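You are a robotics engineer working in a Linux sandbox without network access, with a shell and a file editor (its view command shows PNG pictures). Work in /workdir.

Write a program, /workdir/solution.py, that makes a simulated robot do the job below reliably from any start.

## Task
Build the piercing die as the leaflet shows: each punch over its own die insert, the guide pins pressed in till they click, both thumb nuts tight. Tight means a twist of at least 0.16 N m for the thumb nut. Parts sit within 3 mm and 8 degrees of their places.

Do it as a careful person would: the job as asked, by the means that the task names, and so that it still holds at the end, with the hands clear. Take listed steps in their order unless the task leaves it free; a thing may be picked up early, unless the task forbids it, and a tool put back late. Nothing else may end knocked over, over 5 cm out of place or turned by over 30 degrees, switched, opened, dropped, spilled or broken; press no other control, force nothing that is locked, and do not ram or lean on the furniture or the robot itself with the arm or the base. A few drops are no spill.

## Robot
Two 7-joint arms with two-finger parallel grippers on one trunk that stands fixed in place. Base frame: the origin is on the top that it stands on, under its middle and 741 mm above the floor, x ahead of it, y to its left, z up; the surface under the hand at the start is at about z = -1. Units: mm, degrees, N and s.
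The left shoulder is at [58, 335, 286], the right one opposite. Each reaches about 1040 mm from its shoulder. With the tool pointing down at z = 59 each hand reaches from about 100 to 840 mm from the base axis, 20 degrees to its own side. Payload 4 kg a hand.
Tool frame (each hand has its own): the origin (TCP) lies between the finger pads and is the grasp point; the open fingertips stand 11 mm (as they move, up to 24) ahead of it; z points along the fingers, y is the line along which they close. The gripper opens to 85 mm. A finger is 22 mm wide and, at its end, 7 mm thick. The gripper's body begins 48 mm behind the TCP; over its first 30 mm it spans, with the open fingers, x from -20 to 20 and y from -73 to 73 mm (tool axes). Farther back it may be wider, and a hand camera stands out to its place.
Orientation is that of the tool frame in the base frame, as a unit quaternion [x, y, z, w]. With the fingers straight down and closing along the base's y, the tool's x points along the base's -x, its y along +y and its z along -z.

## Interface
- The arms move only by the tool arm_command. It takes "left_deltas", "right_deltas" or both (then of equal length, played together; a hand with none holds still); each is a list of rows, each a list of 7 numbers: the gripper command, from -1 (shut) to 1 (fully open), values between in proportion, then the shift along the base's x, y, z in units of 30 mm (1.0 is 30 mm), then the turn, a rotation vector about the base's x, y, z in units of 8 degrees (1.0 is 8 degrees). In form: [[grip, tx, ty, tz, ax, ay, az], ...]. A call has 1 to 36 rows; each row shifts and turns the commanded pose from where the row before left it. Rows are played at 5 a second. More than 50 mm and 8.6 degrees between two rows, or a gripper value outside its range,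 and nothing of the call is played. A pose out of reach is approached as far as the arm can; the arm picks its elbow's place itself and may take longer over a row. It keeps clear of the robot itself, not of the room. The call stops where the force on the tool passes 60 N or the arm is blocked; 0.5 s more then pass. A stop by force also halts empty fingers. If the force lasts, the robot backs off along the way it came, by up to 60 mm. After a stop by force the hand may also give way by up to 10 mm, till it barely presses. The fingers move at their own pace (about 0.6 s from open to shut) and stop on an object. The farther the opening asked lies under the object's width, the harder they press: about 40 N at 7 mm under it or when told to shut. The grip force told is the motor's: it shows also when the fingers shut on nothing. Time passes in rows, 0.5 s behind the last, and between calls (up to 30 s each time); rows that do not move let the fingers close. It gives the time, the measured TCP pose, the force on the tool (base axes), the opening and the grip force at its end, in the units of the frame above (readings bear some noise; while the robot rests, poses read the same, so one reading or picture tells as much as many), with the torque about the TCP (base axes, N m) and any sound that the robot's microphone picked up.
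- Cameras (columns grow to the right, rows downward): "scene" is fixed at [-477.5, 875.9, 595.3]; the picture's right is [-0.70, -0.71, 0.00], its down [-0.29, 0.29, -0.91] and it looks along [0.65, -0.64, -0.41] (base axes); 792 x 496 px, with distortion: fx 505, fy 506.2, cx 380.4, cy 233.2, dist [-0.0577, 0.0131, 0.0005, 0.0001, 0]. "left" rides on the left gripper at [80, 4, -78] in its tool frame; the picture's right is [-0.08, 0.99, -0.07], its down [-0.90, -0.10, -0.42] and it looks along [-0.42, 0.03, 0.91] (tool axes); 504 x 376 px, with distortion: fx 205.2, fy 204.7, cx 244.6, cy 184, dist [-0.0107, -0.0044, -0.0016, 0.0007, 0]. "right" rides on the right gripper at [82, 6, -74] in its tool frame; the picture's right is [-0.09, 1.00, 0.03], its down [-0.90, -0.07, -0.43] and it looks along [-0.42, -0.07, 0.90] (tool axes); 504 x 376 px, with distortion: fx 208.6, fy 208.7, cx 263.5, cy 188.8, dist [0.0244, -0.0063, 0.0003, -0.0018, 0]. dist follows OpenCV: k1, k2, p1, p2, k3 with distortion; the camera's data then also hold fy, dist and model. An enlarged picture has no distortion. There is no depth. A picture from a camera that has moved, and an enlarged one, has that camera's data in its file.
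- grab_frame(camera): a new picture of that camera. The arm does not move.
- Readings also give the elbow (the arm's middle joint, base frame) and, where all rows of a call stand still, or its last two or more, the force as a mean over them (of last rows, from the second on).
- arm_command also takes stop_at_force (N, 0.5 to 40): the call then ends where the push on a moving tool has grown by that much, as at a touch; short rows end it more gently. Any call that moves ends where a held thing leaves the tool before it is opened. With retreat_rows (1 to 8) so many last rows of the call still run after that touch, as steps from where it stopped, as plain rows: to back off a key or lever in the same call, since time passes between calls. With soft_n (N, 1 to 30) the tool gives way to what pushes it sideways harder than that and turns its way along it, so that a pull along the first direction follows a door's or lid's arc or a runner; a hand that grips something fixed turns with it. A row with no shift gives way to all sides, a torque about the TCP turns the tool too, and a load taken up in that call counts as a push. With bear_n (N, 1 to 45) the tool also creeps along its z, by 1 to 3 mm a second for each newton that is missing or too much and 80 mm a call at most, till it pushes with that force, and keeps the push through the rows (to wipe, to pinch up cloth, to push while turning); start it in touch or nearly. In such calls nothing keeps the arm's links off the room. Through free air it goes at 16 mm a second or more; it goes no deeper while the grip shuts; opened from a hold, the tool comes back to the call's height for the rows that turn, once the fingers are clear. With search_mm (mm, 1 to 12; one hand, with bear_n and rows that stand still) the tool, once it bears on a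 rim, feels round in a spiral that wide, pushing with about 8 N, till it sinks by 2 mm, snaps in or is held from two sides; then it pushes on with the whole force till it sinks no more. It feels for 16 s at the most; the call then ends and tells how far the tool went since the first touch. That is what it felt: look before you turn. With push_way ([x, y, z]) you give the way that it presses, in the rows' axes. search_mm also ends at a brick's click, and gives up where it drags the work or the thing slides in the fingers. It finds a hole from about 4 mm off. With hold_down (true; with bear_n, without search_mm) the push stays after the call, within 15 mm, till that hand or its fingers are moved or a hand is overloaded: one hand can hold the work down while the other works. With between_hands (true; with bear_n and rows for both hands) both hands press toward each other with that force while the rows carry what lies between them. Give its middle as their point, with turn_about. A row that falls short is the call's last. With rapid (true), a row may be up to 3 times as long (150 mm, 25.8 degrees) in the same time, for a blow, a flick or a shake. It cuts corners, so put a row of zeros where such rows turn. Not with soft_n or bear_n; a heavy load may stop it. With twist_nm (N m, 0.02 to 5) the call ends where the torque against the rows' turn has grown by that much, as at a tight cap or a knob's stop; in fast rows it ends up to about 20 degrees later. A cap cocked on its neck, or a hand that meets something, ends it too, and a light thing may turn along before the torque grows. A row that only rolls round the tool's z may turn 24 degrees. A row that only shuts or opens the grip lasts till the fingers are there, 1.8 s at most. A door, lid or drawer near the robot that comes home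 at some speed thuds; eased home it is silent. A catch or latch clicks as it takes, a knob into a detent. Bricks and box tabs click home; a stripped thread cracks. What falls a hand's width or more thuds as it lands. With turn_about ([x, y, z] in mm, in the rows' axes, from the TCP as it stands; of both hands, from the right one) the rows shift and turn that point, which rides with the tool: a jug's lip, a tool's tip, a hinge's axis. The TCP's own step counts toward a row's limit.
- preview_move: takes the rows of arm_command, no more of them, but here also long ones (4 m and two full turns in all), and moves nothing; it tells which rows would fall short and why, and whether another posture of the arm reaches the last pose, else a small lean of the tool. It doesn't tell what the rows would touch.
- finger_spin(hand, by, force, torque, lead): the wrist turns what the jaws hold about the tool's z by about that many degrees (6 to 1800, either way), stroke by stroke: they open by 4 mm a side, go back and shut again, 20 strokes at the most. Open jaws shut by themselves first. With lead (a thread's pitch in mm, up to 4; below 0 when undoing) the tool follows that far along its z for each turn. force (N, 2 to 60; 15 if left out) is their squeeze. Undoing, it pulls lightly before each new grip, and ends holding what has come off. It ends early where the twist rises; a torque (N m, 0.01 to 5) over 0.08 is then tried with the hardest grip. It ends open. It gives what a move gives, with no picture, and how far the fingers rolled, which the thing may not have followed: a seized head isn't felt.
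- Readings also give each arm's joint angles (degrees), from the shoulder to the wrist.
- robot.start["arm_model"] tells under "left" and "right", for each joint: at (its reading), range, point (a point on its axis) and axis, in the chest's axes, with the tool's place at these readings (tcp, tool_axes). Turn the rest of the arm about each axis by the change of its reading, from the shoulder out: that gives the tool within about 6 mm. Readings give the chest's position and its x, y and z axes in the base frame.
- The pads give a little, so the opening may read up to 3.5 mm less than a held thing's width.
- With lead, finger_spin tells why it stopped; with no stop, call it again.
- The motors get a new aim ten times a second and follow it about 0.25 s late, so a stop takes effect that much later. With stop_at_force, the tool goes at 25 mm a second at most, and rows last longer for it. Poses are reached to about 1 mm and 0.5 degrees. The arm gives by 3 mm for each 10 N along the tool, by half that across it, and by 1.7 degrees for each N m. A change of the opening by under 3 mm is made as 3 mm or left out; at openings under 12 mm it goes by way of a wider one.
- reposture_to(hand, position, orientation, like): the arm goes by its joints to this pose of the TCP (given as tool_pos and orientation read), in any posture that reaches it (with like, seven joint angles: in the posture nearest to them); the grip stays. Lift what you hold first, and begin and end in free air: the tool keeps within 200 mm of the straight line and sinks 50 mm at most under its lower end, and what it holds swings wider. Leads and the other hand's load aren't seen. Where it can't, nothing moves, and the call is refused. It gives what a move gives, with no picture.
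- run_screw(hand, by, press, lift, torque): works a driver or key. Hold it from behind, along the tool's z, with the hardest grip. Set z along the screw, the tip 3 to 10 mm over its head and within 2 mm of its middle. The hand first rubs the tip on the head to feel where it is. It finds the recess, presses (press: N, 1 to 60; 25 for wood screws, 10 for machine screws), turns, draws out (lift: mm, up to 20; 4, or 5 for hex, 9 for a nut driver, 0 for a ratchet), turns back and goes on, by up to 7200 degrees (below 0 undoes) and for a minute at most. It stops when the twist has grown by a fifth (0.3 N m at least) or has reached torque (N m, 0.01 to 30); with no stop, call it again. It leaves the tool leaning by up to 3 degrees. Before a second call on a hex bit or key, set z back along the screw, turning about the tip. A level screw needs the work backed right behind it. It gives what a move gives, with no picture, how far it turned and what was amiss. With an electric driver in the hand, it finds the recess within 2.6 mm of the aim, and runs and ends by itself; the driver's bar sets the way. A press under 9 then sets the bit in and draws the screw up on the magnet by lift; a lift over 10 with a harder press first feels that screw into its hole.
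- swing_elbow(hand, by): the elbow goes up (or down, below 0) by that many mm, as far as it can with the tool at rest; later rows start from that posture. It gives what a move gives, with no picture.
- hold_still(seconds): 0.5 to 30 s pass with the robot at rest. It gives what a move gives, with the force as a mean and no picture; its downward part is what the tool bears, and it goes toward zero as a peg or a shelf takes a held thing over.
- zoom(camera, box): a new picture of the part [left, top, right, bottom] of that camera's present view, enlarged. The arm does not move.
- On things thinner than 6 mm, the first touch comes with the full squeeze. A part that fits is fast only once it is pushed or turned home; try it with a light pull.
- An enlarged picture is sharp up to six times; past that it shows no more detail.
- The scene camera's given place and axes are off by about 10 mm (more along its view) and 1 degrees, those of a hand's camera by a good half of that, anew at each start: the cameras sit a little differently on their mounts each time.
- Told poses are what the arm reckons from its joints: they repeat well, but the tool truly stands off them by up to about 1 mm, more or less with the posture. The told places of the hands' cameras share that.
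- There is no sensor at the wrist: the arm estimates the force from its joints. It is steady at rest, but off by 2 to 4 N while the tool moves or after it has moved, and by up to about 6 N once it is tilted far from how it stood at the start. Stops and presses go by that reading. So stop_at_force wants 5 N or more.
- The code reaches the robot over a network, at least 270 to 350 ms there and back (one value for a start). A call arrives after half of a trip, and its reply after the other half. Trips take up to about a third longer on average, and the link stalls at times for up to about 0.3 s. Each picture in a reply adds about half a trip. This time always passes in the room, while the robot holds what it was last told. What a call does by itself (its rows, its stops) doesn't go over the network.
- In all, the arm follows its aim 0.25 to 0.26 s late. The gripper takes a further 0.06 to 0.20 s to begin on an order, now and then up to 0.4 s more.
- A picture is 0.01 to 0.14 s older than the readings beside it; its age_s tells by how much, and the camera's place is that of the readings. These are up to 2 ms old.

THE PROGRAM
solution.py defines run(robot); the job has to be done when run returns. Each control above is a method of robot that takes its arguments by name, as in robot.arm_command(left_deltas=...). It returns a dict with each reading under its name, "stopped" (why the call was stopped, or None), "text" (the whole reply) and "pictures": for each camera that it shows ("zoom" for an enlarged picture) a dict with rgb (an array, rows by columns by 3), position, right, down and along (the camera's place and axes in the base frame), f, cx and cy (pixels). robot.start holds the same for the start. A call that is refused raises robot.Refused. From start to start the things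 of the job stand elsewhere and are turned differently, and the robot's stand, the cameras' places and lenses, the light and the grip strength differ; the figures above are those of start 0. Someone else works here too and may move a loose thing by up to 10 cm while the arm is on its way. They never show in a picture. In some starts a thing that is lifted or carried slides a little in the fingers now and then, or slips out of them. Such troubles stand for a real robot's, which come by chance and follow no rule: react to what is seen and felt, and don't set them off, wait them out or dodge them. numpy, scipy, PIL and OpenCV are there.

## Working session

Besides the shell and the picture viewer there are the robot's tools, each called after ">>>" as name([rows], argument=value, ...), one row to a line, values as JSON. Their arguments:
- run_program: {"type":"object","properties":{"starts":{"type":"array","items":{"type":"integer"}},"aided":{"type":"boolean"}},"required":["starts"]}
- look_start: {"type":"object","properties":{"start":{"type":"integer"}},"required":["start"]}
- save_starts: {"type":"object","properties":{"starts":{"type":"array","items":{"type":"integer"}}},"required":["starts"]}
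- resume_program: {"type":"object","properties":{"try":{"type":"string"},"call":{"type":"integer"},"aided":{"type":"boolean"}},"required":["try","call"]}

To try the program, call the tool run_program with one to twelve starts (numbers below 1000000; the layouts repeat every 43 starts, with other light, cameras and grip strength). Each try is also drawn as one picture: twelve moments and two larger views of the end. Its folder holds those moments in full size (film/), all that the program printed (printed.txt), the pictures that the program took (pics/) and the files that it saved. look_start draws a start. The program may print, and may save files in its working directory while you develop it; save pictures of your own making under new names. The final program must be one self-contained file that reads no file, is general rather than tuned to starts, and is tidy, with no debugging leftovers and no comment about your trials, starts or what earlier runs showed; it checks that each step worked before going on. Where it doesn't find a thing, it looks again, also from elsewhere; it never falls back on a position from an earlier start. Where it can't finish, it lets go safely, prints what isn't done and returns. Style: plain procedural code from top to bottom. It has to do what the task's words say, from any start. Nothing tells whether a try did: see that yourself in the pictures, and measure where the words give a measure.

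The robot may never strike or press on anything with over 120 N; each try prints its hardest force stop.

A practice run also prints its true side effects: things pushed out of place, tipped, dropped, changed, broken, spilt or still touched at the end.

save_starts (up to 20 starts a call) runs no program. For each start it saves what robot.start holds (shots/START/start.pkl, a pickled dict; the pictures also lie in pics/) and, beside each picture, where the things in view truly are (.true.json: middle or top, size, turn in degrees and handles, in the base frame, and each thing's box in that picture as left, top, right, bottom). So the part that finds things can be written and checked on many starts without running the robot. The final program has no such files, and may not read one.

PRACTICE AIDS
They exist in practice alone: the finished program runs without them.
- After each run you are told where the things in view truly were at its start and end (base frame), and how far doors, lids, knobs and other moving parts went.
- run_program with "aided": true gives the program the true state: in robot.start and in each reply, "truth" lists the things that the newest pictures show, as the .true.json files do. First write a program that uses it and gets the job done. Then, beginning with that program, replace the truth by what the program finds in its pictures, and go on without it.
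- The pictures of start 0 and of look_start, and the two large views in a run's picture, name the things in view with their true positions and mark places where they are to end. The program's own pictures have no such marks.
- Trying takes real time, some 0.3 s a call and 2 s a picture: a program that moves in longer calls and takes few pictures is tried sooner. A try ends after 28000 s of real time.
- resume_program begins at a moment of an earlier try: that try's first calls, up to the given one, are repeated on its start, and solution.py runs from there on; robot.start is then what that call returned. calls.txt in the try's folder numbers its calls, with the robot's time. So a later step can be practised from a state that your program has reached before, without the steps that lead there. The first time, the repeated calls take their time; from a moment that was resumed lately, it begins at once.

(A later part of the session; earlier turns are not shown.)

```bash
cd /workdir && cat src/d_vision.py src/e_calib.py src/f_world.py src/g_detect.py
```

```text
# ---------------------------------------------------------------- seeing

def camera_pose(picture):
    u, _, v = np.linalg.svd(np.c_[picture['right'], picture['down'], picture['along']])
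    pose = shift(*picture['position'])
    pose[:3, :3] = u @ v
    return pose


def project(view, points):
    seen = local(view['pose'], points)
    return seen[..., :2] / np.maximum(seen[..., 2:], 1.0) * view['f'] + view['centre']


def sample(view, points):
    """Colour and validity (RGBA) of the picture at a two-dimensional array of points."""
    return cv2.remap(view['image'], project(view, points).astype(np.float32), None, cv2.INTER_LINEAR)


def in_view(view, points):
    points = np.reshape(points, (1, -1, 3))
    return sample(view, points)[0, :, 3] == 255 if points.size else np.zeros(0, bool)


def brightness(pixels):
    return np.log(pixels[..., :3].astype(np.float32) + 15)


def paint(canvas, view, points, value):
    """Fills the outline that a convex set of points has in the view."""
    points = points[local(view['pose'], points)[:, 2] > 5]
    if len(points):
        cv2.fillConvexPoly(canvas, cv2.convexHull(np.round(project(view, points)).astype(np.int32)), value)


def make_view(hand, picture, width, fingers=False):
    """An enlarged picture with its corrected camera; the fingers count as not valid, unless they are wanted."""
    camera = STATE['cameras'][hand]
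    tool = camera_pose(picture) @ np.linalg.inv(camera['told'])
    view = dict(hand=hand, tool=tool, width=width, pose=tool @ camera['mount'], f=picture['f'] * camera['scale'],
                centre=np.array([picture['cx'], picture['cy']]) - 0.5)
    valid = np.full(picture['rgb'].shape[:2], 255, np.uint8)
    for low, high in () if fingers else finger_boxes(width):
        paint(valid, view, apply(tool, box_points(low, high, 1000)), 0)
    return dict(view, image=np.dstack([cv2.GaussianBlur(picture['rgb'], (0, 0), 0.7), valid]))


def stitch(tiles):
    """Joins pictures taken from one place into one that looks straight down."""
    eye = tiles[0]['pose'][:3, 3]
    view = dict(tiles[0], pose=shift(*eye) @ turn(x=180), f=520)
    warps = [np.diag([view['f'], view['f'], 1]) @ view['pose'][:3, :3].T @ tile['pose'][:3, :3]
             @ np.c_[np.eye(3, 2), np.r_[-tile['centre'], tile['f']]] for tile in tiles]
    frame = np.array([[(0, 0), (504, 0), (0, 376), (504, 376)]], float)
    corners = np.clip(np.hstack([cv2.perspectiveTransform(frame, warp) for warp in warps])[0], -480, 480)
    view['centre'] = -corners.min(0)
    size = tuple(np.ptp(corners, axis=0).astype(int).tolist())
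    total, weights = 0, 1e-3
    for tile, warp in zip(tiles, warps):
        warp = np.c_[np.eye(3, 2), np.r_[view['centre'], 1]] @ warp
        inside = cv2.distanceTransform(np.pad(tile['image'][2:-2, 2:-2, 3], 2), cv2.DIST_L2, 3)
        weight = cv2.warpPerspective(inside, warp, size)[..., None]
        total = total + weight * cv2.warpPerspective(tile['image'], warp, size)
        weights = weights + weight
    view['image'] = np.round(total / weights).astype(np.uint8)
    view['image'][..., 3:] = 255 * (weights > 3)
    return view


def find_edges(view, points, ways, reach, shiny):
    """Looks across each edge for a step in the picture; on a shiny thing a step in hue counts most.

    Gives the direction looked along, the step's offset in mm, how sure it is (0 to 1), which points are in view,
    and the size of a pixel there.
    """
    rays = points - view['pose'][:3, 3]
    across = unit(np.cross(rays, ways))
    along = unit(np.cross(across, rays))
    pixel = np.maximum(rays @ view['pose'][:3, 2], 1)[:, None] / view['f']
    reach = np.maximum(reach, 1.5 * pixel)
    pitch = np.maximum(0.6 * pixel, reach / 14)
    count = int((reach / pitch).max()) + 5
    ticks = np.arange(-count, count + 1)
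    line = points[:, None] + (ticks * pitch)[..., None] * across[:, None]
    pixels = np.float32([sample(view, line + (k * pixel * along)[:, None]) for k in (-1.5, 0, 1.5)])
    valid = pixels[..., 3].min(0) == 255
    shades = pixels[..., :3] / (pixels[..., :3].mean((0, 2), keepdims=True) + 15)
    if shiny:
        shades = np.concatenate([0.25 * shades, 1.5 * hue(brightness(pixels))], -1)
    slope = np.linalg.norm((shades[:, :, 2:] - shades[:, :, :-2]).mean(0), axis=2)
    skew = np.linalg.norm(shades[2] - shades[0], axis=2)[:, 2:-2] * pitch / (1.5 * pixel)
    before, at, after = slope[:, :-2], slope[:, 1:-1], slope[:, 2:]
    rise = at - cv2.erode(slope, np.ones((1, 7), np.uint8))[:, 1:-1]
    offsets = (ticks[2:-2] + np.clip((before - after) / np.minimum(2 * (before + after) - 4 * at, -1e-9), -1, 1)) * pitch
    peaks = (at >= before) & (at > after) & (skew < 0.6 * at + 0.01) & valid[:, :-4] & valid[:, 4:]
    sure = peaks * rise ** 2 / (rise ** 2 + min(0.04, 2 * np.median(slope) + 0.005) ** 2)
    best = np.arange(len(points)), (sure * rise ** 0.3 * np.exp(-(offsets / reach) ** 2)).argmax(1)
    return across, offsets[best], sure[best], valid[:, count - 2:count + 3].all(1), pixel[:, 0]


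def edge_equations(view, points, ways, reach, pivot, shiny=False):
    """Weighted rows and offsets that tie a small motion about the pivot to the steps found in a picture."""
    across, offset, sure, valid, pixel = find_edges(view, points, ways, reach, shiny)
    spread = np.maximum(0.35 * reach, 0.6 * pixel)
    weight = sure * valid / np.sqrt(1 + (offset / spread) ** 4) / (0.2 + pixel)
    rows = np.c_[across, np.radians(np.cross(points - pivot, across))]
    hits = sure * np.exp(-(offset / np.maximum(0.5, pixel)) ** 2)
    return rows * weight[:, None], offset * weight, hits[valid]


def fit(body, views, reaches, others=(), slack=(30, 30, 30, 60, 60, 60)):
    """Moves a body, within about slack (mm, degrees), until its edges lie on those in the pictures.

    Each view may be off by the arm's small errors. The result tells which share of the edges was found (match) and
    how much edge was in view (length).
    """
    fitted, shiny = dict(body), body['kind'] == 'guide pin'
    spacing = float(np.clip(SHAPES[body['kind']]['extent'] / 35, 1.5, 5))
    eyes = np.array([view['pose'][:3, 3] for view in views])
    give = np.r_[slack, np.full(3 * len(views), min(0.8, 0.02 + 0.002 * np.ptp(eyes, axis=0).max()))]
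    drifts = np.zeros((len(views), 3))
    for reach in reaches:
        rows, hits = [np.diag(1 / give)], [[]]
        offsets = [np.r_[step_between(fitted['pose'], body['pose']), -drifts.ravel()] / give]
        for k, view in enumerate(views):
            points, ways = outline(fitted, view['pose'][:3, 3], spacing, others)
            shown = in_view(view, points)
            if shown.any():
                block, offset, hit = edge_equations(view, points[shown] + drifts[k], ways[shown], reach,
                                                    fitted['pose'][:3, 3], shiny)
                rows.append(np.c_[block, block[:, :3] @ np.eye(3, drifts.size, 3 * k)])
                offsets.append(offset)
                hits.append(hit)
        rows, hits = np.vstack(rows), np.concatenate(hits)
        step = np.linalg.solve(rows.T @ rows, rows.T @ np.concatenate(offsets))
        drifts += step[6:].reshape(-1, 3)
        fitted.update(pose=nudged(fitted['pose'], step), length=len(hits) * spacing,
                      match=hits.sum() / (len(hits) + 1) / (0.8 if shiny else 1))
    return fitted


def edge_maps(view, centre, half, pitch):
    """How well each of eight edge directions is borne out, as seen on the level plane through centre."""
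    ticks = np.arange(-half, half + 1) * pitch
    pixels = sample(view, centre + np.stack([*np.meshgrid(ticks, ticks, indexing='ij'), np.zeros((len(ticks),) * 2)], -1))
    shades = cv2.GaussianBlur(brightness(pixels), (0, 0), 0.6)
    dy, dx = cv2.Sobel(shades, -1, 1, 0), cv2.Sobel(shades, -1, 0, 1)
    valid = cv2.erode(pixels[..., 3], np.ones((5, 5), np.uint8)) == 255
    cos2, sin2 = (dx * dx - dy * dy).sum(2) * valid, (2 * dx * dy).sum(2) * valid
    power = np.hypot(cos2, sin2) + 1e-9
    sure = power / (power + 0.15 ** 2) * np.sqrt(power / cv2.dilate(power, np.ones((3, 3), np.uint8)))
    maps = []
    for angle in np.radians(np.arange(0, 360, 45)):
        agree = np.maximum(0, (cos2 * np.cos(angle) + sin2 * np.sin(angle)) / power) ** 3 * sure
        maps.append((cv2.blur(cv2.dilate(agree, np.ones((3, 3), np.uint8)), (3, 3)) - 0.35) * valid)
    return np.array(maps, np.float32)


def search(guesses, views, reach, step, lifts=(0,), others=(), touching=None):
    """Slides each guess over a level grid, reach (x, y) to either side, and gives each at its best place, best first.

    With touching, only places count at which the body comes close to that point.
    """
    centre = np.mean([guess['pose'][:3, 3] for guess in guesses], 0)
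    pitch = step / 2
    half = int((max(reach) + 1.6 * max(SHAPES[guess['kind']]['extent'] for guess in guesses)) / pitch) + 12
    xs, ys = (np.arange(-(r // step), r // step + 1) * step for r in reach)
    scores = np.zeros((len(guesses), len(lifts), len(xs), len(ys)), np.float32)
    for view in views:
        eye, maps = view['pose'][:3, 3], edge_maps(view, centre, half, pitch).ravel()
        for guess, score in zip(guesses, scores):
            points, ways = outline(guess, eye, 2.5 * step, others)
            rays = points - eye
            across = np.cross(rays, ways)
            layer = np.round(np.arctan2(across[:, 1], across[:, 0]) * 8 / np.pi).astype(np.int32) % 8
            for k, lift in enumerate(lifts):
                grow = (eye[2] - centre[2]) / np.maximum(-rays[:, 2:] - lift, 1)
                i, j = (np.clip(np.round((eye[n] - centre[n] + (rays[:, n:n + 1] + ticks) * grow) / pitch) + half,
                                0, 2 * half).astype(np.int32) for n, ticks in enumerate((xs, ys)))
                score[k] += maps.take(((layer[:, None] * (2 * half + 1) + i) * (2 * half + 1))[:, :, None] + j[:, None]).sum(0)
    found = []
    offsets = np.stack(np.meshgrid(lifts, xs, ys, indexing='ij'), -1).reshape(-1, 3)[:, (1, 2, 0)]
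    for guess, score in zip(guesses, scores.reshape(len(guesses), -1)):
        if touching is not None:
            score -= np.maximum(distance_to(guess, touching - offsets) - 10, 0) * 10
        found.append(dict(guess, pose=shift(*offsets[score.argmax()]) @ guess['pose'], score=score.max()))
    return sorted(found, key=lambda body: -body['score'])


# ---------------------------------------------------------------- calibrating the hand cameras

def pad_edges(width):
    """Points and directions (tool frame) of the edges of the light strips on the finger pads."""
    points, ways = [], []
    for side in (-1, 1):
        corners = (PAD_STRIP + (0, width / 2, fingertip(width))) * (1, side, 1)
        for corner, edge in zip(corners, np.roll(corners, -1, 0) - corners):
            points += [corner + t * edge for t in np.linspace(0.2, 0.8, 10)]
            ways += [unit(edge)] * 10
    return np.array(points), np.array(ways)


def adjust_camera(hand, views, shoes, pad_views, reaches):
    """Finds the camera's mount and focal length with which all views show the same shoe and the pads where they are.

    The unknowns are a motion of the camera (tool axes), a change of focal length, the shoe, and each view's own shoe,
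    which may differ from the common one by the arm's small errors. Returns the shoe and the worst match.
    """
    camera, common = STATE['cameras'][hand], shoes[0]['pose']
    count = 13 + 6 * len(views)
    for reach in reaches:
        rows, offsets, matches = [np.eye(7, count) / CAMERA_ERROR[:, None]], [np.zeros(7)], []
        for k, view in enumerate(views + pad_views):
            eye, axes = view['pose'][:3, 3], view['tool'][:3, :3]
            if k < len(views):
                points, ways = outline(shoes[k], eye, 3)
            else:
                points, ways = pad_edges(view['width'])
                points, ways = apply(view['tool'], points), ways @ axes.T
            weighted, offset, hits = edge_equations(view, points, ways, reach, view['tool'][:3, 3])
            block = np.zeros((len(points), count))
            block[:, :6] = -weighted @ np.kron(np.eye(2), axes)
            block[:, 6] = -(weighted[:, :3] @ view['pose'][:3, 2]) * local(view['pose'], points)[:, 2] / 100
            if k < len(views):
                own = np.radians(np.cross(points - shoes[k]['pose'][:3, 3], weighted[:, :3]))
                block[:, 13 + 6 * k:19 + 6 * k] = np.c_[weighted[:, :3], own]
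                rows.append((np.eye(6, count, 13 + 6 * k) - np.eye(6, count, 7)) / ARM_ERROR[:, None])
                offsets.append(step_between(shoes[k]['pose'], common) / ARM_ERROR)
            rows.append(block * (1 if k < len(views) else 0.5))
            offsets.append(offset * (1 if k < len(views) else 0.5))
            matches.append(hits.sum() / (len(hits) + 1))
        step = np.linalg.lstsq(np.vstack(rows), np.concatenate(offsets), rcond=None)[0]
        camera['mount'] = shift(*step[:3]) @ turn(*step[3:6]) @ camera['mount']
        camera['scale'] *= 1 + step[6] / 100
        common = nudged(common, step[7:13])
        for view in views + pad_views:
            view.update(pose=view['tool'] @ camera['mount'], f=view['f'] * (1 + step[6] / 100))
        for shoe, own in zip(shoes, step[13:].reshape(-1, 6)):
            shoe['pose'] = nudged(shoe['pose'], own)
    return common, min(matches)


# ---------------------------------------------------------------- what stands where

def place_of(body):
    return body['pose'][:3, 3]


def moved(pose, body):
    return dict(body, pose=pose @ body['pose'])


def near(bodies, point, distance):
    return [body for body in bodies if distance_to(body, point) < distance]


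def die():
    """The shoe, once it is found, and the parts built onto it."""
    shoe = STATE['shoe']
    return [shoe] + [moved(shoe['pose'], part) for part in STATE['built']] if shoe else []


def scene(without=None):
    return [body for body in STATE['robot parts'] + STATE['fixtures'] + die() + STATE['loose'] if body is not without]


def forget(part):
    STATE['loose'] = [other for other in STATE['loose'] if other is not part]


def floor_at(points):
    """Height of the nearest surface under each point that a part can rest on."""
    drop = points[..., 2] - STATE['table']
    for body in STATE['fixtures'] + die():
        drop = np.minimum(drop, first_hit(body, points, -UP))
    return points[..., 2] - drop


def gap_under(body):
    points = apply(body['pose'], skin(body['kind']))
    points = points[points[:, 2] < points[:, 2].min() + 2]
    return (points[:, 2] - floor_at(points + 5 * UP)).min()


def clutter_distance(points):
    """Level distance to the nearest area that is not bare table."""
    cells = np.clip(((points[..., :2] - MAP_CORNER) / MAP_CELL).astype(int), 0, MAP_SIZE // MAP_CELL - 1)
    return STATE['clutter'][cells[..., 0], cells[..., 1]]


# ---------------------------------------------------------------- finding loose parts

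def hue(shades):
    return shades[..., ::2] - shades[..., 1:2]


def disc(radius):
    return cv2.getStructuringElement(cv2.MORPH_ELLIPSE, (2 * round(radius) + 1,) * 2)


def foreground(view):
    """A coarse copy of a downward view whose image holds, per pixel, the colour of what no known body explains.

    0 is unknown, 1 is background, and from 2 on the colours follow in the order of COLOURS.
    """
    image = cv2.resize(view['image'], None, fx=0.5, fy=0.5, interpolation=cv2.INTER_AREA)
    view = dict(view, f=view['f'] / 2, centre=view['centre'] / 2 - 0.25)
    shades = brightness(image) - STATE['cameras'][view['hand']]['grey']
    hues, light = hue(shades), shades[..., 1]
    material, hidden = np.zeros(light.shape, np.uint8), (image[..., 3] < 255).astype(np.uint8)
    for body in scene():
        form = SHAPES[body['kind']]
        for k, prism in enumerate(form['solids'] + form['holes']):
            points = apply(body['pose'], prism_points(prism))
            if form['colour'] == 'wood' and prism in form['solids']:
                paint(material, view, points, 3 if k else 2)
            else:
                paint(hidden, view, points, 1)
            if body['kind'] == 'shoe' and k == 0:
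                paint(material, view, points[prism_points(prism)[:, 2] == 0], 1)
                paint(hidden, view, points[prism_points(prism)[:, 2] == 0], 0)
    shown = (cv2.dilate(hidden, disc(1)) == 0) & (image[..., 3] == 255)
    plain = np.zeros(light.shape, bool)
    for value in np.unique(material[shown]):
        typical = hues[shown & (material == value) & ((hues[..., 0] < -0.07) | (value > 0))]
        usual = np.median(typical, 0) if len(typical) else np.float32(HUES['table'])
        strength = np.clip(hues @ usual / (usual @ usual + 1e-6), 0.7, 1.1)[..., None]
        around = cv2.dilate((material == value).astype(np.uint8), disc(2)) > 0
        plain |= around & (np.linalg.norm(hues - strength * usual, axis=2) < 0.06)
    weight = (plain & shown).astype(np.float32)
    light = light - cv2.blur(light * weight, (41, 41)) / (cv2.blur(weight, (41, 41)) + 1e-6)
    plain &= (material != 1) | (np.abs(light) < 0.25)
    labels = 3 + np.linalg.norm(hues[..., None, :] - np.float32(list(HUES.values())), axis=3).argmin(2)
    labels[(labels == 3) & (light < -0.1)] = 2
    odd = (~plain & (labels < 2 + len(COLOURS))).astype(np.uint8)
    odd = cv2.morphologyEx(odd, cv2.MORPH_OPEN, disc(1)) > 0
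    return dict(view, image=(np.where(odd, labels, 1) * shown).astype(np.uint8))


def labels_at(mask, points):
    return cv2.remap(mask['image'], project(mask, points).astype(np.float32), None, cv2.INTER_NEAREST)


def shows(labels, colour):
    return np.isin(labels, [COLOURS.index(look) + 2 for look in MAY_LOOK.get(colour, [colour])])


def colour_votes(masks, grid, wanted):
    """For each point of a grid, how far the views agree that it shows one of the wanted colours."""
    labels = np.array([labels_at(mask, grid) for mask in masks])
    own = np.any([shows(labels, colour) for colour in wanted], 0).sum(0)
    return (own / (own + 1.5 * (labels == 1).sum(0) + 0.3 * (labels > 1).sum(0) + 0.3)).astype(np.float32)


def resting(kind, point, tilts, coarse=False):
    """The body in all its distinct turns at the given tilts, with its lowest point at the height of point."""
    form = SHAPES[kind]
    step, roll_step = (45, 45) if coarse else (240 / form['extent'], 240 / form['solids'][0][4])
    rolls = 360 / form['fold'] * fractions(360 / form['fold'], roll_step) if form['fold'] else [0]
    poses = []
    for tilt in tilts:
        if tilt % 180 == 0 and (tilt == 0 or not form['flips']):
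            poses += list(turn(z=rolls) @ turn(y=tilt))
        elif 'plate' not in kind and (tilt <= 90 or not form['flips']):
            span = 180 if tilt == 90 and form['flips'] else 360
            poses += list(turn(z=span * fractions(span, step if tilt == 90 else 1.6 * step)) @ turn(y=tilt))
    return [dict(kind=kind, pose=shift(*point - apply(pose, skin(kind))[:, 2].min() * UP) @ pose) for pose in poses]


def lean_of(body):
    """By how many degrees a body is off standing or lying."""
    return (angle_between(body['pose'][:3, 2], UP) + 45) % 90 - 45


def levelled(body):
    """A body that all but stands or lies is taken to do so exactly."""
    if abs(lean_of(body)) > 90 / SHAPES[body['kind']]['extent']:
        return None
    return dict(body, pose=nudged(body['pose'], np.r_[0, 0, 0, lean_of(body) * unit(np.cross(body['pose'][:3, 2], UP))]))


def refine(body, views, others, reaches=(3, 2, 1.5, 1)):
    """Fits a loose part to the views: resting level on the floor under it, unless the pictures say otherwise."""
    free = fit(body, views, reaches, others, slack=(5, 5, 2, 6, 6, 10))
    level = levelled(free) or levelled(body)
    if level is None:
        return free
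    if abs(gap_under(level)) < 4:
        level['pose'] = shift(z=-gap_under(level)) @ level['pose']
    level = fit(level, views, reaches[1:], others, slack=(5, 5, 0.1, 0.01, 0.01, 10))
    return level if level['match'] > free['match'] - 0.05 else free


def merit(body, masks):
    """How well edges, colour and support speak for a fitted part: about 0.6 or more for a true one."""
    points = apply(body['pose'], skin(body['kind']) * (0.8, 0.8, 0.95))[None]
    labels = np.hstack([labels_at(mask, points) for mask in masks])
    own = shows(labels, SHAPES[body['kind']]['colour']).sum() / ((labels > 0).sum() + 1)
    filled = (labels > 1).sum() / ((labels > 0).sum() + 1)
    hovering = max(0, abs(gap_under(body)) - 2.5)
    leans_on_nothing = abs(lean_of(body)) > 10 and min(distance_to(other, points).min() for other in scene()) > 8
    return (body['match'] * min(1, body['length'] / 120) - max(0, 0.3 - own) - 0.5 * max(0, 0.7 - filled)
            - min(0.3, 0.03 * hovering) - 0.12 * leans_on_nothing)


def identify(kinds, point, views, masks):
    """The part of one of the kinds that best explains the pictures around a point."""
    others = near(scene(), point, 70)
    shown = [k for k, mask in enumerate(masks) if labels_at(mask, point[None, None])[0, 0]]
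    shown = sorted(shown, key=lambda k: np.linalg.norm(place_of(views[k]) - point))[:4]
    views, masks = [views[k] for k in shown], [masks[k] for k in shown]
    floors = floor_at(point + box_points((-24, -24, 15), (24, 24, 15), 3)) - STATE['table']
    best = dict(merit=0)
    for tilt_groups in (((0, 180), (90,)), ((22, 158), (45, 135), (68, 112))) if shown else ():
        for kind, tilts in product(kinds, tilt_groups):
            guesses = resting(kind, np.r_[point[:2], STATE['table']], tilts)
            reach, step, lifts = SHAPES[kind]['extent'] + 6, 2.4, np.unique(np.round(floors / 4)) * 4
            if 'plate' in kind:
                step, lifts = 5, np.union1d(lifts, [20])
            for guess in search(guesses, views[:3], (reach, reach), step, lifts, touching=point)[:3] if guesses else ():
                body = refine(guess, views, others, (1.3 * step, step, 1.5, 1))
                best = max(best, dict(body, merit=merit(body, masks)), key=lambda found: found['merit'])
        if best['merit'] > 0.68:
            break
    return best


def level_grid(low, high, pitch):
    return np.insert(np.moveaxis(np.mgrid[low[0]:high[0]:pitch, low[1]:high[1]:pitch], 0, -1).astype(float),
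                     2, STATE['table'], -1)


def map_clutter(views):
    """Notes the wide areas that are not bare table: other things, and whatever lies past its edge."""
    grid = level_grid(MAP_CORNER, MAP_CORNER + MAP_SIZE, MAP_CELL) + 15 * UP
    labels = np.array([labels_at(foreground(view), grid) for view in views])
    unseen = labels.max(0) == 0
    odd = cv2.blur(np.float32((labels > 1).sum(0) > 2 * (labels == 1).sum(0)), (5, 5)) > 0.3
    odd &= floor_at(grid + 100 * UP) < STATE['table'] + 1
    wide = cv2.morphologyEx(np.uint8(odd | unseen), cv2.MORPH_OPEN, disc(8))
    areas = cv2.connectedComponents(1 - cv2.dilate(wide, disc(1)))[1]
    table = areas == np.bincount(areas[areas > 0], minlength=2).argmax()
    beside_robot = np.min([distance_to(body, grid) for body in STATE['robot parts']], 0) < 70
    STATE['clutter'] = MAP_CELL * cv2.distanceTransform(np.uint8(table | unseen | beside_robot), cv2.DIST_L2, 3)


def find_parts(views, wanted, low, high):
    """Adds to the loose parts those of the wanted kinds (a list with repeats) that show between two corners.

    Returns the points at which something of a wanted colour showed but could not be made out, the likeliest first.
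    """
    masks = [foreground(view) for view in views]
    grid = level_grid(low, high, 3)
    grid[..., 2] = floor_at(grid + 105 * UP)
    busy = cv2.blur(colour_votes(masks, grid, COLOURS), (31, 31)) * (grid[..., 2] < STATE['table'] + 1)
    remote = np.min([distance_to(body, grid) for body in STATE['fixtures'][:2] + die()[:1]], 0)
    weight = np.exp(-(busy / 0.25) ** 2) / (1 + (remote / 250) ** 2) * (clutter_distance(grid) > 0)
    wanted, doubts = list(wanted), []
    for needed, colour in product((0.58, 0.5), ('blue', 'orange', 'red', 'white', 'black', 'brass')):
        lifts, votes, misses = (8, 20, 48) if colour == 'black' else (8, 20), None, 0
        while misses < 6 and (kinds := sorted({kind for kind in wanted if SHAPES[kind]['colour'] == colour})):
            if votes is None:
                votes = weight * [cv2.GaussianBlur(colour_votes(masks, grid + lift * UP, [colour]), (0, 0), 2)
                                  for lift in lifts]
            if votes.max() < 0.06:
                break
            k, i, j = np.unravel_index(votes.argmax(), votes.shape)
            point = grid[i, j] + lifts[k] * UP
            vote = votes[k, i, j]
            votes *= np.linalg.norm(grid[..., :2] - point[:2], axis=2) > 14
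            if colour_votes(masks, point + box_points((-6, -6, 0), (6, 6, 0), 3)[None], [colour]).mean() < 0.05:
                continue
            body = identify(kinds, point, views, masks)
            TRACE.append((colour, point, vote, body))
            if body['merit'] < needed:
                misses += 1
                doubts.append((body['merit'], colour, point))
                continue
            STATE['loose'].append(body)
            wanted.remove(body['kind'])
            for mask, solid in product(masks, SHAPES[body['kind']]['solids']):
                paint(mask['image'], mask, apply(body['pose'], prism_points(solid) * 1.05), 0)
    colours = [SHAPES[kind]['colour'] for kind in wanted]
    return [point for _, colour, point in sorted(doubts, key=lambda doubt: -doubt[0]) if colour in colours]
```

```bash
cd /workdir && cat src/h_plan.py src/i_move.py
```

```text
# ---------------------------------------------------------------- planning grips and ways

@lru_cache(64)
def hand_hull(width, gap=0):
    """Points all over the hand (tool frame) as it shuts by gap to width, each with the distance that it has to keep.

    The corners of the pads come first.
    """
    boxes = [(box, 0.9, 100) for box in finger_boxes(width)[::5]]
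    boxes += zip(finger_boxes(width + gap), (0.9, 1.5, 2.5, 2.5, 3) * 2, (5, 6, 9, 9, 11) * 2)
    boxes += [(box, 5, 14) for box in (((66, -24, -116), (102, 24, -73)), ((-57, -25, -122), (66, 25, -78)))]
    boxes += [(box, 10, 28) for box in (((-40, -40, -130), (40, 40, -82)), ((-45, -45, -170), (77, 45, -130)),
                                        ((-42, -42, -360), (42, 42, -170)))]
    return np.vstack([np.insert(box_points(*box, spacing), 3, margin, 1) for box, margin, spacing in boxes])


def boxed(bodies):
    """The bodies, each with the middle and the half sizes of a box around it."""
    skins = [apply(body['pose'], skin(body['kind'])) for body in bodies]
    return [(body, (points.max(0) + points.min(0)) / 2, np.ptp(points, axis=0) / 2) for body, points in zip(bodies, skins)]


def crowding(tools, hull, obstacles, comfort=0.3):
    """A cost for each tool pose that grows as the hull comes close to anything; infinite if it touches."""
    x, y, z = np.moveaxis(tools[:, :3, :3] @ hull[:, :3].T + tools[:, :3, 3:], 1, 0)
    least, heed = hull[:, 3] / 3, 2 * hull[:, 3] + comfort
    rooms = [((z - STATE['table'] - least) / (heed - least)).min(1)]
    lowest = z - heed
    for body, middle, half in obstacles:
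        i, j = np.nonzero(lowest < middle[2] + half[2])
        close = np.maximum(np.abs(x[i, j] - middle[0]) - half[0], np.abs(y[i, j] - middle[1]) - half[1]) < heed[j]
        if close.any():
            i, j = i[close], j[close]
            distances = distance_to(body, np.c_[x[i, j], y[i, j], z[i, j]]) - 3 * (body['kind'] == 'leaflet')
            rooms.append(np.ones(len(tools)))
            np.minimum.at(rooms[-1], i, (distances - least[j]) / (heed - least)[j])
    low = z < STATE['table'] + CLUTTER_HEIGHT
    low[low] = clutter_distance(np.c_[x[low], y[low]]) == 0
    return np.where(np.array(rooms) > 0, 12 * np.maximum(0, 1 - np.array(rooms)) ** 2, np.inf).sum(0) + 4 * low.any(1)


def strain(hand, tools):
    """A cost for each tool pose that grows toward the ends of the joints; infinite if it is out of reach."""
    joints = joints_for(hand, tools) * (SIDE[hand], 1, 1, 1, 1, 1, 1)
    slack = np.minimum(joints - JOINT_LOW, JOINT_HIGH - joints)
    return np.where(slack > 0, 2 * np.exp(-np.abs(slack) / 8), np.inf).sum(-1) + np.abs(joints[..., 6]) / 300


def roomiest(hand, tools, costs, hull, obstacles):
    """Cost and index of the best of the tool poses to be come at from above; the cost is infinite if none will do."""
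    costs = np.where((tools[:, 2, 2] < -0.45) & (np.abs(tools[:, 2, 1]) < 0.2), costs, np.inf)
    if (usable := np.isfinite(costs)).any():
        costs[usable] += np.where(np.isfinite(crowding(tools[usable], hull[:16], obstacles)), 0, np.inf)
    if (usable := np.isfinite(costs)).any():
        costs[usable] += (1, 0.5) @ strain(hand, shift(z=[[0], [90]]) @ tools[usable])
    best = np.inf, 0
    for batch in np.array_split(np.argsort(costs), 1 + len(costs) // 6):
        total = costs[batch]
        for lift in (0, HOVER):
            batch, total = batch[total < best[0] - 0.2], total[total < best[0] - 0.2]
            if len(batch):
                total = total + crowding(shift(z=lift) @ tools[batch], hull, obstacles)
        if len(batch):
            best = min(best, (total.min(), batch[total.argmin()]))
    return best


@lru_cache(None)
def grips(kind):
    """The ways to hold a part, best first: cost, width, extra opening, and the tool's pose in the part's frame."""
    form = SHAPES[kind]
    _, _, z0, z1, a, b, _ = form['solids'][0]
    leans = (12, 25) if 'plate' in kind else (12, 25, 38, 52, 65, 78, 90) + (105, 120, 135, 180) * (not form['flips'])
    across = [(0.09 * min(abs(lean), abs(abs(lean) - 90)), 2 * (b or a), (0, -3.5, 3.5, -6.5, 6.5),
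               shift(z=max(z1 - 5.7, (z0 + z1) / 2)) @ turn(z=spin) @ turn(x=180) @ turn(y=lean))
              for lean in (0, *leans, *np.negative(leans)) for spin in ((0, 180) if form['fold'] == 1 else (0,))]
    end_to_end = [(4, form['top'] - form['foot'], (0, -5, 5, -8.5, 8.5), turn(x=way)) for way in (90, -90)]
    found = [(cost + 0.3 * (6.5 - sink + abs(aside) + 12 - gap), width, gap, pose @ shift(aside, 0, sink - fingertip(width)))
             for cost, width, asides, pose in across + end_to_end if width < 60
             for aside, sink, gap in product(asides, (2.5, 4.5, 6.5), (12, 5))]
    return sorted(found, key=lambda grip: grip[0])


def alike(kind, poses):
    """All poses in which a part looks the same as in the given ones, along a new first axis."""
    form = SHAPES[kind]
    if not form['fold']:
        poses = poses @ turn(z=np.degrees(np.arctan2(poses[:, 2, 1], poses[:, 2, 0] + 0.01)))
    turns = turn(z=np.arange(0, 360, 360 / (form['fold'] or 24)))
    if form['flips']:
        turns = np.vstack([turns, turns @ turn(x=180)])
    return poses @ turns[:, None]


def access(part, poses, costs):
    """A function that tells, for a grip and a hand, the cost and the pose of the best of these poses of the part."""
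    kind = part['kind']
    obstacles = boxed(near(scene(part), poses[0, :3, 3], 150) + STATE['robot parts'])
    poses = alike(kind, poses)
    costs, poses = np.tile(costs, len(poses)), poses.reshape(-1, 4, 4)

    @lru_cache(None)
    def best_for(number, hand):
        _, width, gap, grip = grips(kind)[number]
        turned = np.linalg.norm((poses @ grip - tool_pose(hand))[:, :3, :3], axis=(1, 2))
        cost, index = roomiest(hand, poses @ grip, costs + np.minimum(1, 4 * turned), hand_hull(width, gap), obstacles)
        return cost, poses[index]
    return best_for


def access_here(part):
    return access(part, part['pose'][None], [0])


def access_to_seat(part, step):
    """A part may be let go somewhat over its place once it is guided, but the higher, the more it costs."""
    kind, place, entry = step
    guided = entry - place[2] - SHAPES[kind]['foot']
    rises = np.zeros(1) if kind == 'thumb nut' else np.arange(0, min(19, guided - 3.5), 3)
    best_for = access(part, STATE['shoe']['pose'] @ shift(*place) @ shift(z=rises), 12 * rises / guided)

    def square_on(number, hand):
        grip = grips(kind)[number][3]
        return best_for(number, hand) if np.allclose([*grip[:2, 3], grip[2, 2]], (0, 0, -1)) else (np.inf, None)
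    return square_on if kind == 'thumb nut' else best_for


def plan_move(kind, source, target):
    """The cheapest way to take a part from a source to a target (as given by access) in one grip, or None."""
    best, lowest = None, 60
    for (number, (cost, width, gap, grip)), hand in product(enumerate(grips(kind)), HANDS):
        if cost + 1.5 < lowest and cost + target(number, hand)[0] < lowest:
            total = cost + target(number, hand)[0] + source(number, hand)[0]
            if total < lowest:
                lowest = total
                best = dict(cost=total, hand=hand, width=width, gap=gap, grip=grip, source=source(number, hand)[1],
                            target=target(number, hand)[1])
    return best


def free_spots(part):
    """Points of the table or a board with much room around them, well within reach, best first."""
    grid = level_grid((180, -560), (520, 561), 20).reshape(-1, 3)
    grid[:, 2] = floor_at(grid + 14 * UP)
    room = np.min([distance_to(body, grid + 14 * UP) for body in scene(part) if SHAPES[body['kind']]['colour'] != 'wood']
                  + [clutter_distance(grid)], 0)
    around = grid[:, None] + box_points((-36, -36, 50), (36, 36, 50), 6)
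    merits = np.minimum(room, 90) * (np.ptp(floor_at(around), axis=1) < 1) - np.abs(grid[:, 1]) / 15
    spots = []
    while len(spots) < 4 and merits.max() > 10:
        spots.append(grid[merits.argmax()])
        merits *= np.linalg.norm(grid - spots[-1], axis=1) > 110
    return spots


def access_to_spot(part, seat=None):
    """Access to a free spot to which a part can be moved, turned so that it can best go on to its seat; or None."""
    kind, source, best, lowest = part['kind'], access_here(part), None, np.inf
    for spot in free_spots(part):
        poses, costs = np.array([body['pose'] for body in resting(kind, spot + 0.5 * UP, (0, 90), coarse=True)]), []
        for pose in poses:
            onward = seat and plan_move(kind, access(part, pose[None], [0]), seat)
            may_topple = pose[2, 2] > 0.5 and ('punch' in kind or 'pin' in kind)
            costs.append(12 * may_topple + (onward['cost'] if onward else 35 * bool(seat)))
        target = access(part, poses, costs)
        plan = plan_move(kind, source, target)
        if plan and plan['cost'] < lowest:
            best, lowest = target, plan['cost']
        if lowest < 35:
            break
    return best


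def raised(pose, height):
    return shift(z=max(0, STATE['table'] + height - pose[2, 3])) @ pose


def swing(hand, start, end):
    """The poses that the tool passes when all joints turn evenly."""
    return tool_for(hand, np.linspace(joints_for(hand, start), joints_for(hand, end), 30))


def neutral(hand, bearing):
    """An easy pose high over the table, in a direction from the shoulder."""
    return shift(*SHOULDER[hand][:2]) @ turn(z=bearing) @ pointing((350, 0, 330), 0)


def plan_route(hand, goal):
    """The poses between which the arm swings by its joints, from above where it is to above the goal."""
    start, held = tool_pose(hand), STATE['held']
    hull = hand_hull(round(opening(hand)))
    if held:
        hull = np.vstack([hull, np.insert(apply(held['pose'], skin(held['kind'])), 3, 3, 1)])
    obstacles, best, lowest = boxed(scene()), None, np.inf
    for detour, height in product((0, 1), range(100, 341, 40)):
        route = [raised(start, height), raised(goal, height)]
        if detour:
            route[1:1] = [neutral(hand, joints_for(hand, pose)[0]) for pose in route]
        cost = height / 60 + 4 * detour
        if cost > lowest or np.isinf(strain(hand, np.array(route[int(route[0][2, 3] == start[2, 3]):]))).any():
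            continue
        for first, last in zip(route, route[1:]):
            cost += crowding(swing(hand, first, last), hull, obstacles, 30).max()
        for low, high in ((start, route[0]), (goal, route[-1])):
            cost += crowding(np.linspace(low, high, 6), hull, boxed(STATE['robot parts'])).max()
        if cost < lowest:
            best, lowest = route, cost
    return best or [start, neutral(hand, joints_for(hand, start)[0]), neutral(hand, joints_for(hand, goal)[0]), goal]


# ---------------------------------------------------------------- getting about and looking

def is_at(hand, pose):
    return np.abs(step_between(tool_pose(hand), pose)).max() < 3


def travel(hand, goal):
    """Takes the tool through free air to the goal; the other arm first gets out of the way."""
    if STATE['busy'] not in (hand, None):
        park()
    STATE['busy'] = hand
    if np.abs(step_between(tool_pose(hand), goal) * (1, 1, 0, 1, 1, 1)).max() > 8:
        first, *others = plan_route(hand, goal)
        if not is_at(hand, first):
            follow(hand, [first])
        for pose in others:
            try:
                reposture(hand, pose)
            except STATE['robot'].Refused:
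                follow(hand, swing(hand, tool_pose(hand), pose)[1:])
            if not is_at(hand, pose):
                return False
    if not is_at(hand, goal):
        follow(hand, [goal], stride=25)
    return is_at(hand, goal)


def park():
    hand = STATE['busy']
    if hand and not any(travel(hand, neutral(hand, 60 * SIDE[hand])) for _ in range(3)):
        raise RuntimeError(f'the {hand} arm could not get out of the way')
    STATE['busy'] = None


def zoomed(hand, box, fingers=False):
    return make_view(hand, call('zoom', camera=hand, box=box)['pictures']['zoom'], opening(hand), fingers)


def look(hand, points, margin, fingers=False):
    """An enlarged view that holds the points and a margin (mm) around them."""
    camera = STATE['cameras'][hand]
    points = np.reshape(points, (-1, 1, 3)) + margin * np.vstack([np.eye(3), -np.eye(3)])
    pixels = np.clip(project(dict(camera, pose=tool_pose(hand) @ camera['mount']), points.reshape(-1, 3)), 0, (504, 376))
    half = np.maximum(np.ptp(pixels, axis=0) / 2, (42, 32))
    middle = np.clip((pixels.min(0) + pixels.max(0)) / 2, half, (504, 376) - half)
    return zoomed(hand, np.round(np.r_[middle - half, middle + half]).astype(int).tolist(), fingers)


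def look_at(hand, body, margin):
    return look(hand, apply(body['pose'], skin(body['kind'])), margin)


def scan(x, y, height=400, hands=HANDS):
    """Views of the table (one, or none if no hand gets there) from about over a point."""
    options = []
    for hand, ahead, tilt in product(hands, (0, 60, -60, 120), (0, 12)):
        headings = np.arange(-90, 91, 15)
        tools = shift(x + ahead, y, STATE['table'] + height) @ turn(z=headings) @ pointing((0, 0, 0), 0, tilt) @ shift(-80, 0, 78)
        costs = strain(hand, tools) + np.abs(headings) / 90 + abs(ahead) / 40 - tilt / 20 + 2 * (y * SIDE[hand] < 0)
        options += [(cost, hand, tool) for cost, tool in zip(costs, tools) if np.isfinite(cost)]
    for _, hand, tool in sorted(options, key=lambda option: option[0]):
        if crowding(tool[None], hand_hull(85), boxed(scene()), 30)[0] < 1:
            return [stitch([zoomed(hand, box) for box in SCAN_BOXES])] if travel(hand, tool) else []
    return []


# ---------------------------------------------------------------- getting to know the workplace

def heading_of(pose):
    return np.degrees(np.arctan2(pose[1, 0], pose[0, 0]))


def find_fixture(kind, views, centre, reach, yaws, lifts=(0,), lean=0):
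    """The best fit of a large thing, looked for around a centre."""
    views = sorted(views, key=lambda view: abs(place_of(view)[1] - centre[1]))[:6]
    guesses = [dict(kind=kind, pose=shift(*centre) @ turn(z=yaw) @ turn(y=-lean)) for yaw in yaws]
    slack = (30, 30, 5, 1, 5, 20) if lean else (30, 30, 5, 0.01, 0.01, 20)
    fits = [fit(guess, views, (8, 6, 4, 3, 2, 1.5), slack=slack) for guess in search(guesses, views, reach, 6, lifts)[:3]]
    return max(fits, key=lambda body: body['match'] * body['length'])


def find_shoe(hand):
    """Finds the shoe roughly, with a camera that is not calibrated yet, and the leaflet behind it."""
    views, best = [], dict(match=0)
    for x, y in product((350, 250), (150, -100, 330, -250)):
        for view in scan(x, y, hands=[hand]):
            views.append(view)
            shoe = find_fixture('shoe', [view], (310, y, 20), (150, 200), range(0, 360, 5), (-18, 0, 18))
            best = max(best, dict(shoe, match=shoe['match'] * min(1, shoe['length'] / 1100)), key=lambda b: b['match'])
        if best['match'] > 0.55 and len(views) > 1:
            STATE.update(shoe=best, table=place_of(best)[2] - 22)
            STATE['fixtures'] = find_leaflet(views)
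            return
    raise RuntimeError('the die shoe was not found')


def find_leaflet(views):
    centre = (520, place_of(STATE['shoe'])[1], STATE['table'] + 7)
    leaflet = find_fixture('leaflet', views, centre, (110, 180), np.arange(-20, 21, 2.5), lean=60)
    foot = shift(*place_of(leaflet)[:2], STATE['table']) @ turn(z=heading_of(leaflet['pose']))
    return [leaflet, dict(kind='leaflet foot', pose=foot)]


def calibration_poses(hand):
    """Five poses from which the shoe is seen, turned against each other as far as is comfortable."""
    tools = np.array([pointing(place_of(STATE['shoe']), heading, tilt) @ shift(-20, 0, -180)
                      for heading in range(0, 360, 15) for tilt in (-15, 0, 15, 28)])
    costs = strain(hand, tools) + crowding(tools, hand_hull(85), boxed(scene()), 50)
    chosen = [costs.argmin()]
    while len(chosen) < 5:
        differences = (tools[:, None] - tools[chosen])[..., :3, :3] * (1, 1, 3)
        chosen.append((3 * np.linalg.norm(differences, axis=(2, 3)).min(1) - costs).argmax())
    return sorted(tools[chosen], key=lambda tool: joints_for(hand, tool)[6])


def calibrate(hand):
    """Finds how the hand's camera really sits, from views of the shoe and of the finger pads."""
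    shoe, views, fits = STATE['shoe'], [], []
    for tool in calibration_poses(hand):
        travel(hand, tool)
        views.append(look_at(hand, shoe, 35))
        for half_turn in (0, 180):
            guesses = [dict(shoe, pose=shoe['pose'] @ turn(z=half_turn + yaw)) for yaw in (-3, 0, 3)]
            guess = search(guesses, views[-1:], (44, 44), 4, np.arange(-32, 33, 8))[0]
            fits.append(fit(guess, views[-1:], (6, 4, 3, 2, 1.5, 1), slack=(20, 20, 20, 2, 2, 5)))
    shoes = max(fits[::2], fits[1::2], key=lambda shoes: sum(body['match'] for body in shoes))
    good = [k for k, body in enumerate(shoes) if body['match'] > 0.75 * max(other['match'] for other in shoes)]
    views, shoes = [views[k] for k in good], [shoes[k] for k in good]
    adjust_camera(hand, views, shoes, [], (1.5, 1, 1))
    pad_views = []
    for width in (85, 24):
        set_grip(hand, width)
        pad_views.append(look(hand, apply(tool_pose(hand), pad_edges(width)[0]), 8, fingers=True))
    pose, match = adjust_camera(hand, views, shoes, pad_views, (2, 1.5, 1, 0.7, 0.5))
    top = apply(pose, [[(x, y, 0) for x in range(-100, 101, 20) for y in (-50, -28, 28, 50)]])
    pixels = np.vstack([sample(view, top)[0] for view in views])
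    STATE['cameras'][hand]['grey'] = np.median(brightness(pixels[pixels[:, 3] == 255]), 0)
    STATE.update(shoe=dict(shoe, pose=shift(*pose[:3, 3]) @ turn(z=heading_of(pose))), table=pose[2, 3] - 22)
    return len(views) > 2 and match > 0.3


def survey(hands=HANDS, xs=(210, 430), first=470):
    """Views of the whole table, or of the side of one hand."""
    rows = [y for y in place_of(STATE['shoe'])[1] + np.arange(first, -620, -200) if HANDS[int(y < 0)] in hands]
    return [view for k, y in enumerate(rows) for x in xs[::(-1) ** k] for view in scan(x, y, hands=hands)]


def missing_kinds():
    return list((Counter(kind for kind, _, _ in STEPS) - Counter(part['kind'] for part in STATE['loose'] + STATE['built'])).elements())


def find_all_parts(views):
    y = place_of(STATE['shoe'])[1]
    return find_parts(views, missing_kinds(), (20, y - 720), (680, y + 660))


def explore():
    """Calibrates both cameras and finds the shoe, the boards, the leaflet and the parts."""
    for hand in HANDS:
        follow(hand, [raised(tool_pose(hand), 330)])
    for hand in sorted(HANDS, key=lambda hand: -SIDE[hand] * tool_pose(hand)[1, 3]):
        STATE['busy'] = hand
        park()
    find_shoe('left')
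    views = []
    for hand in HANDS:
        if not calibrate(hand):
            find_shoe(hand)
            if not calibrate(hand):
                raise RuntimeError(f'the {hand} camera could not be calibrated')
        views += survey([hand])
    y, z = place_of(STATE['shoe'])[1], STATE['table'] + 12
    STATE['fixtures'] = [find_fixture(kind, views, (370, y + offset, z), (150, 180), range(-30, 31, 3))
                         for kind, offset in (('parts board', 350), ('plate board', -350))] + find_leaflet(views)
    map_clutter(views)
    STATE['leads'] = find_all_parts(views)
```

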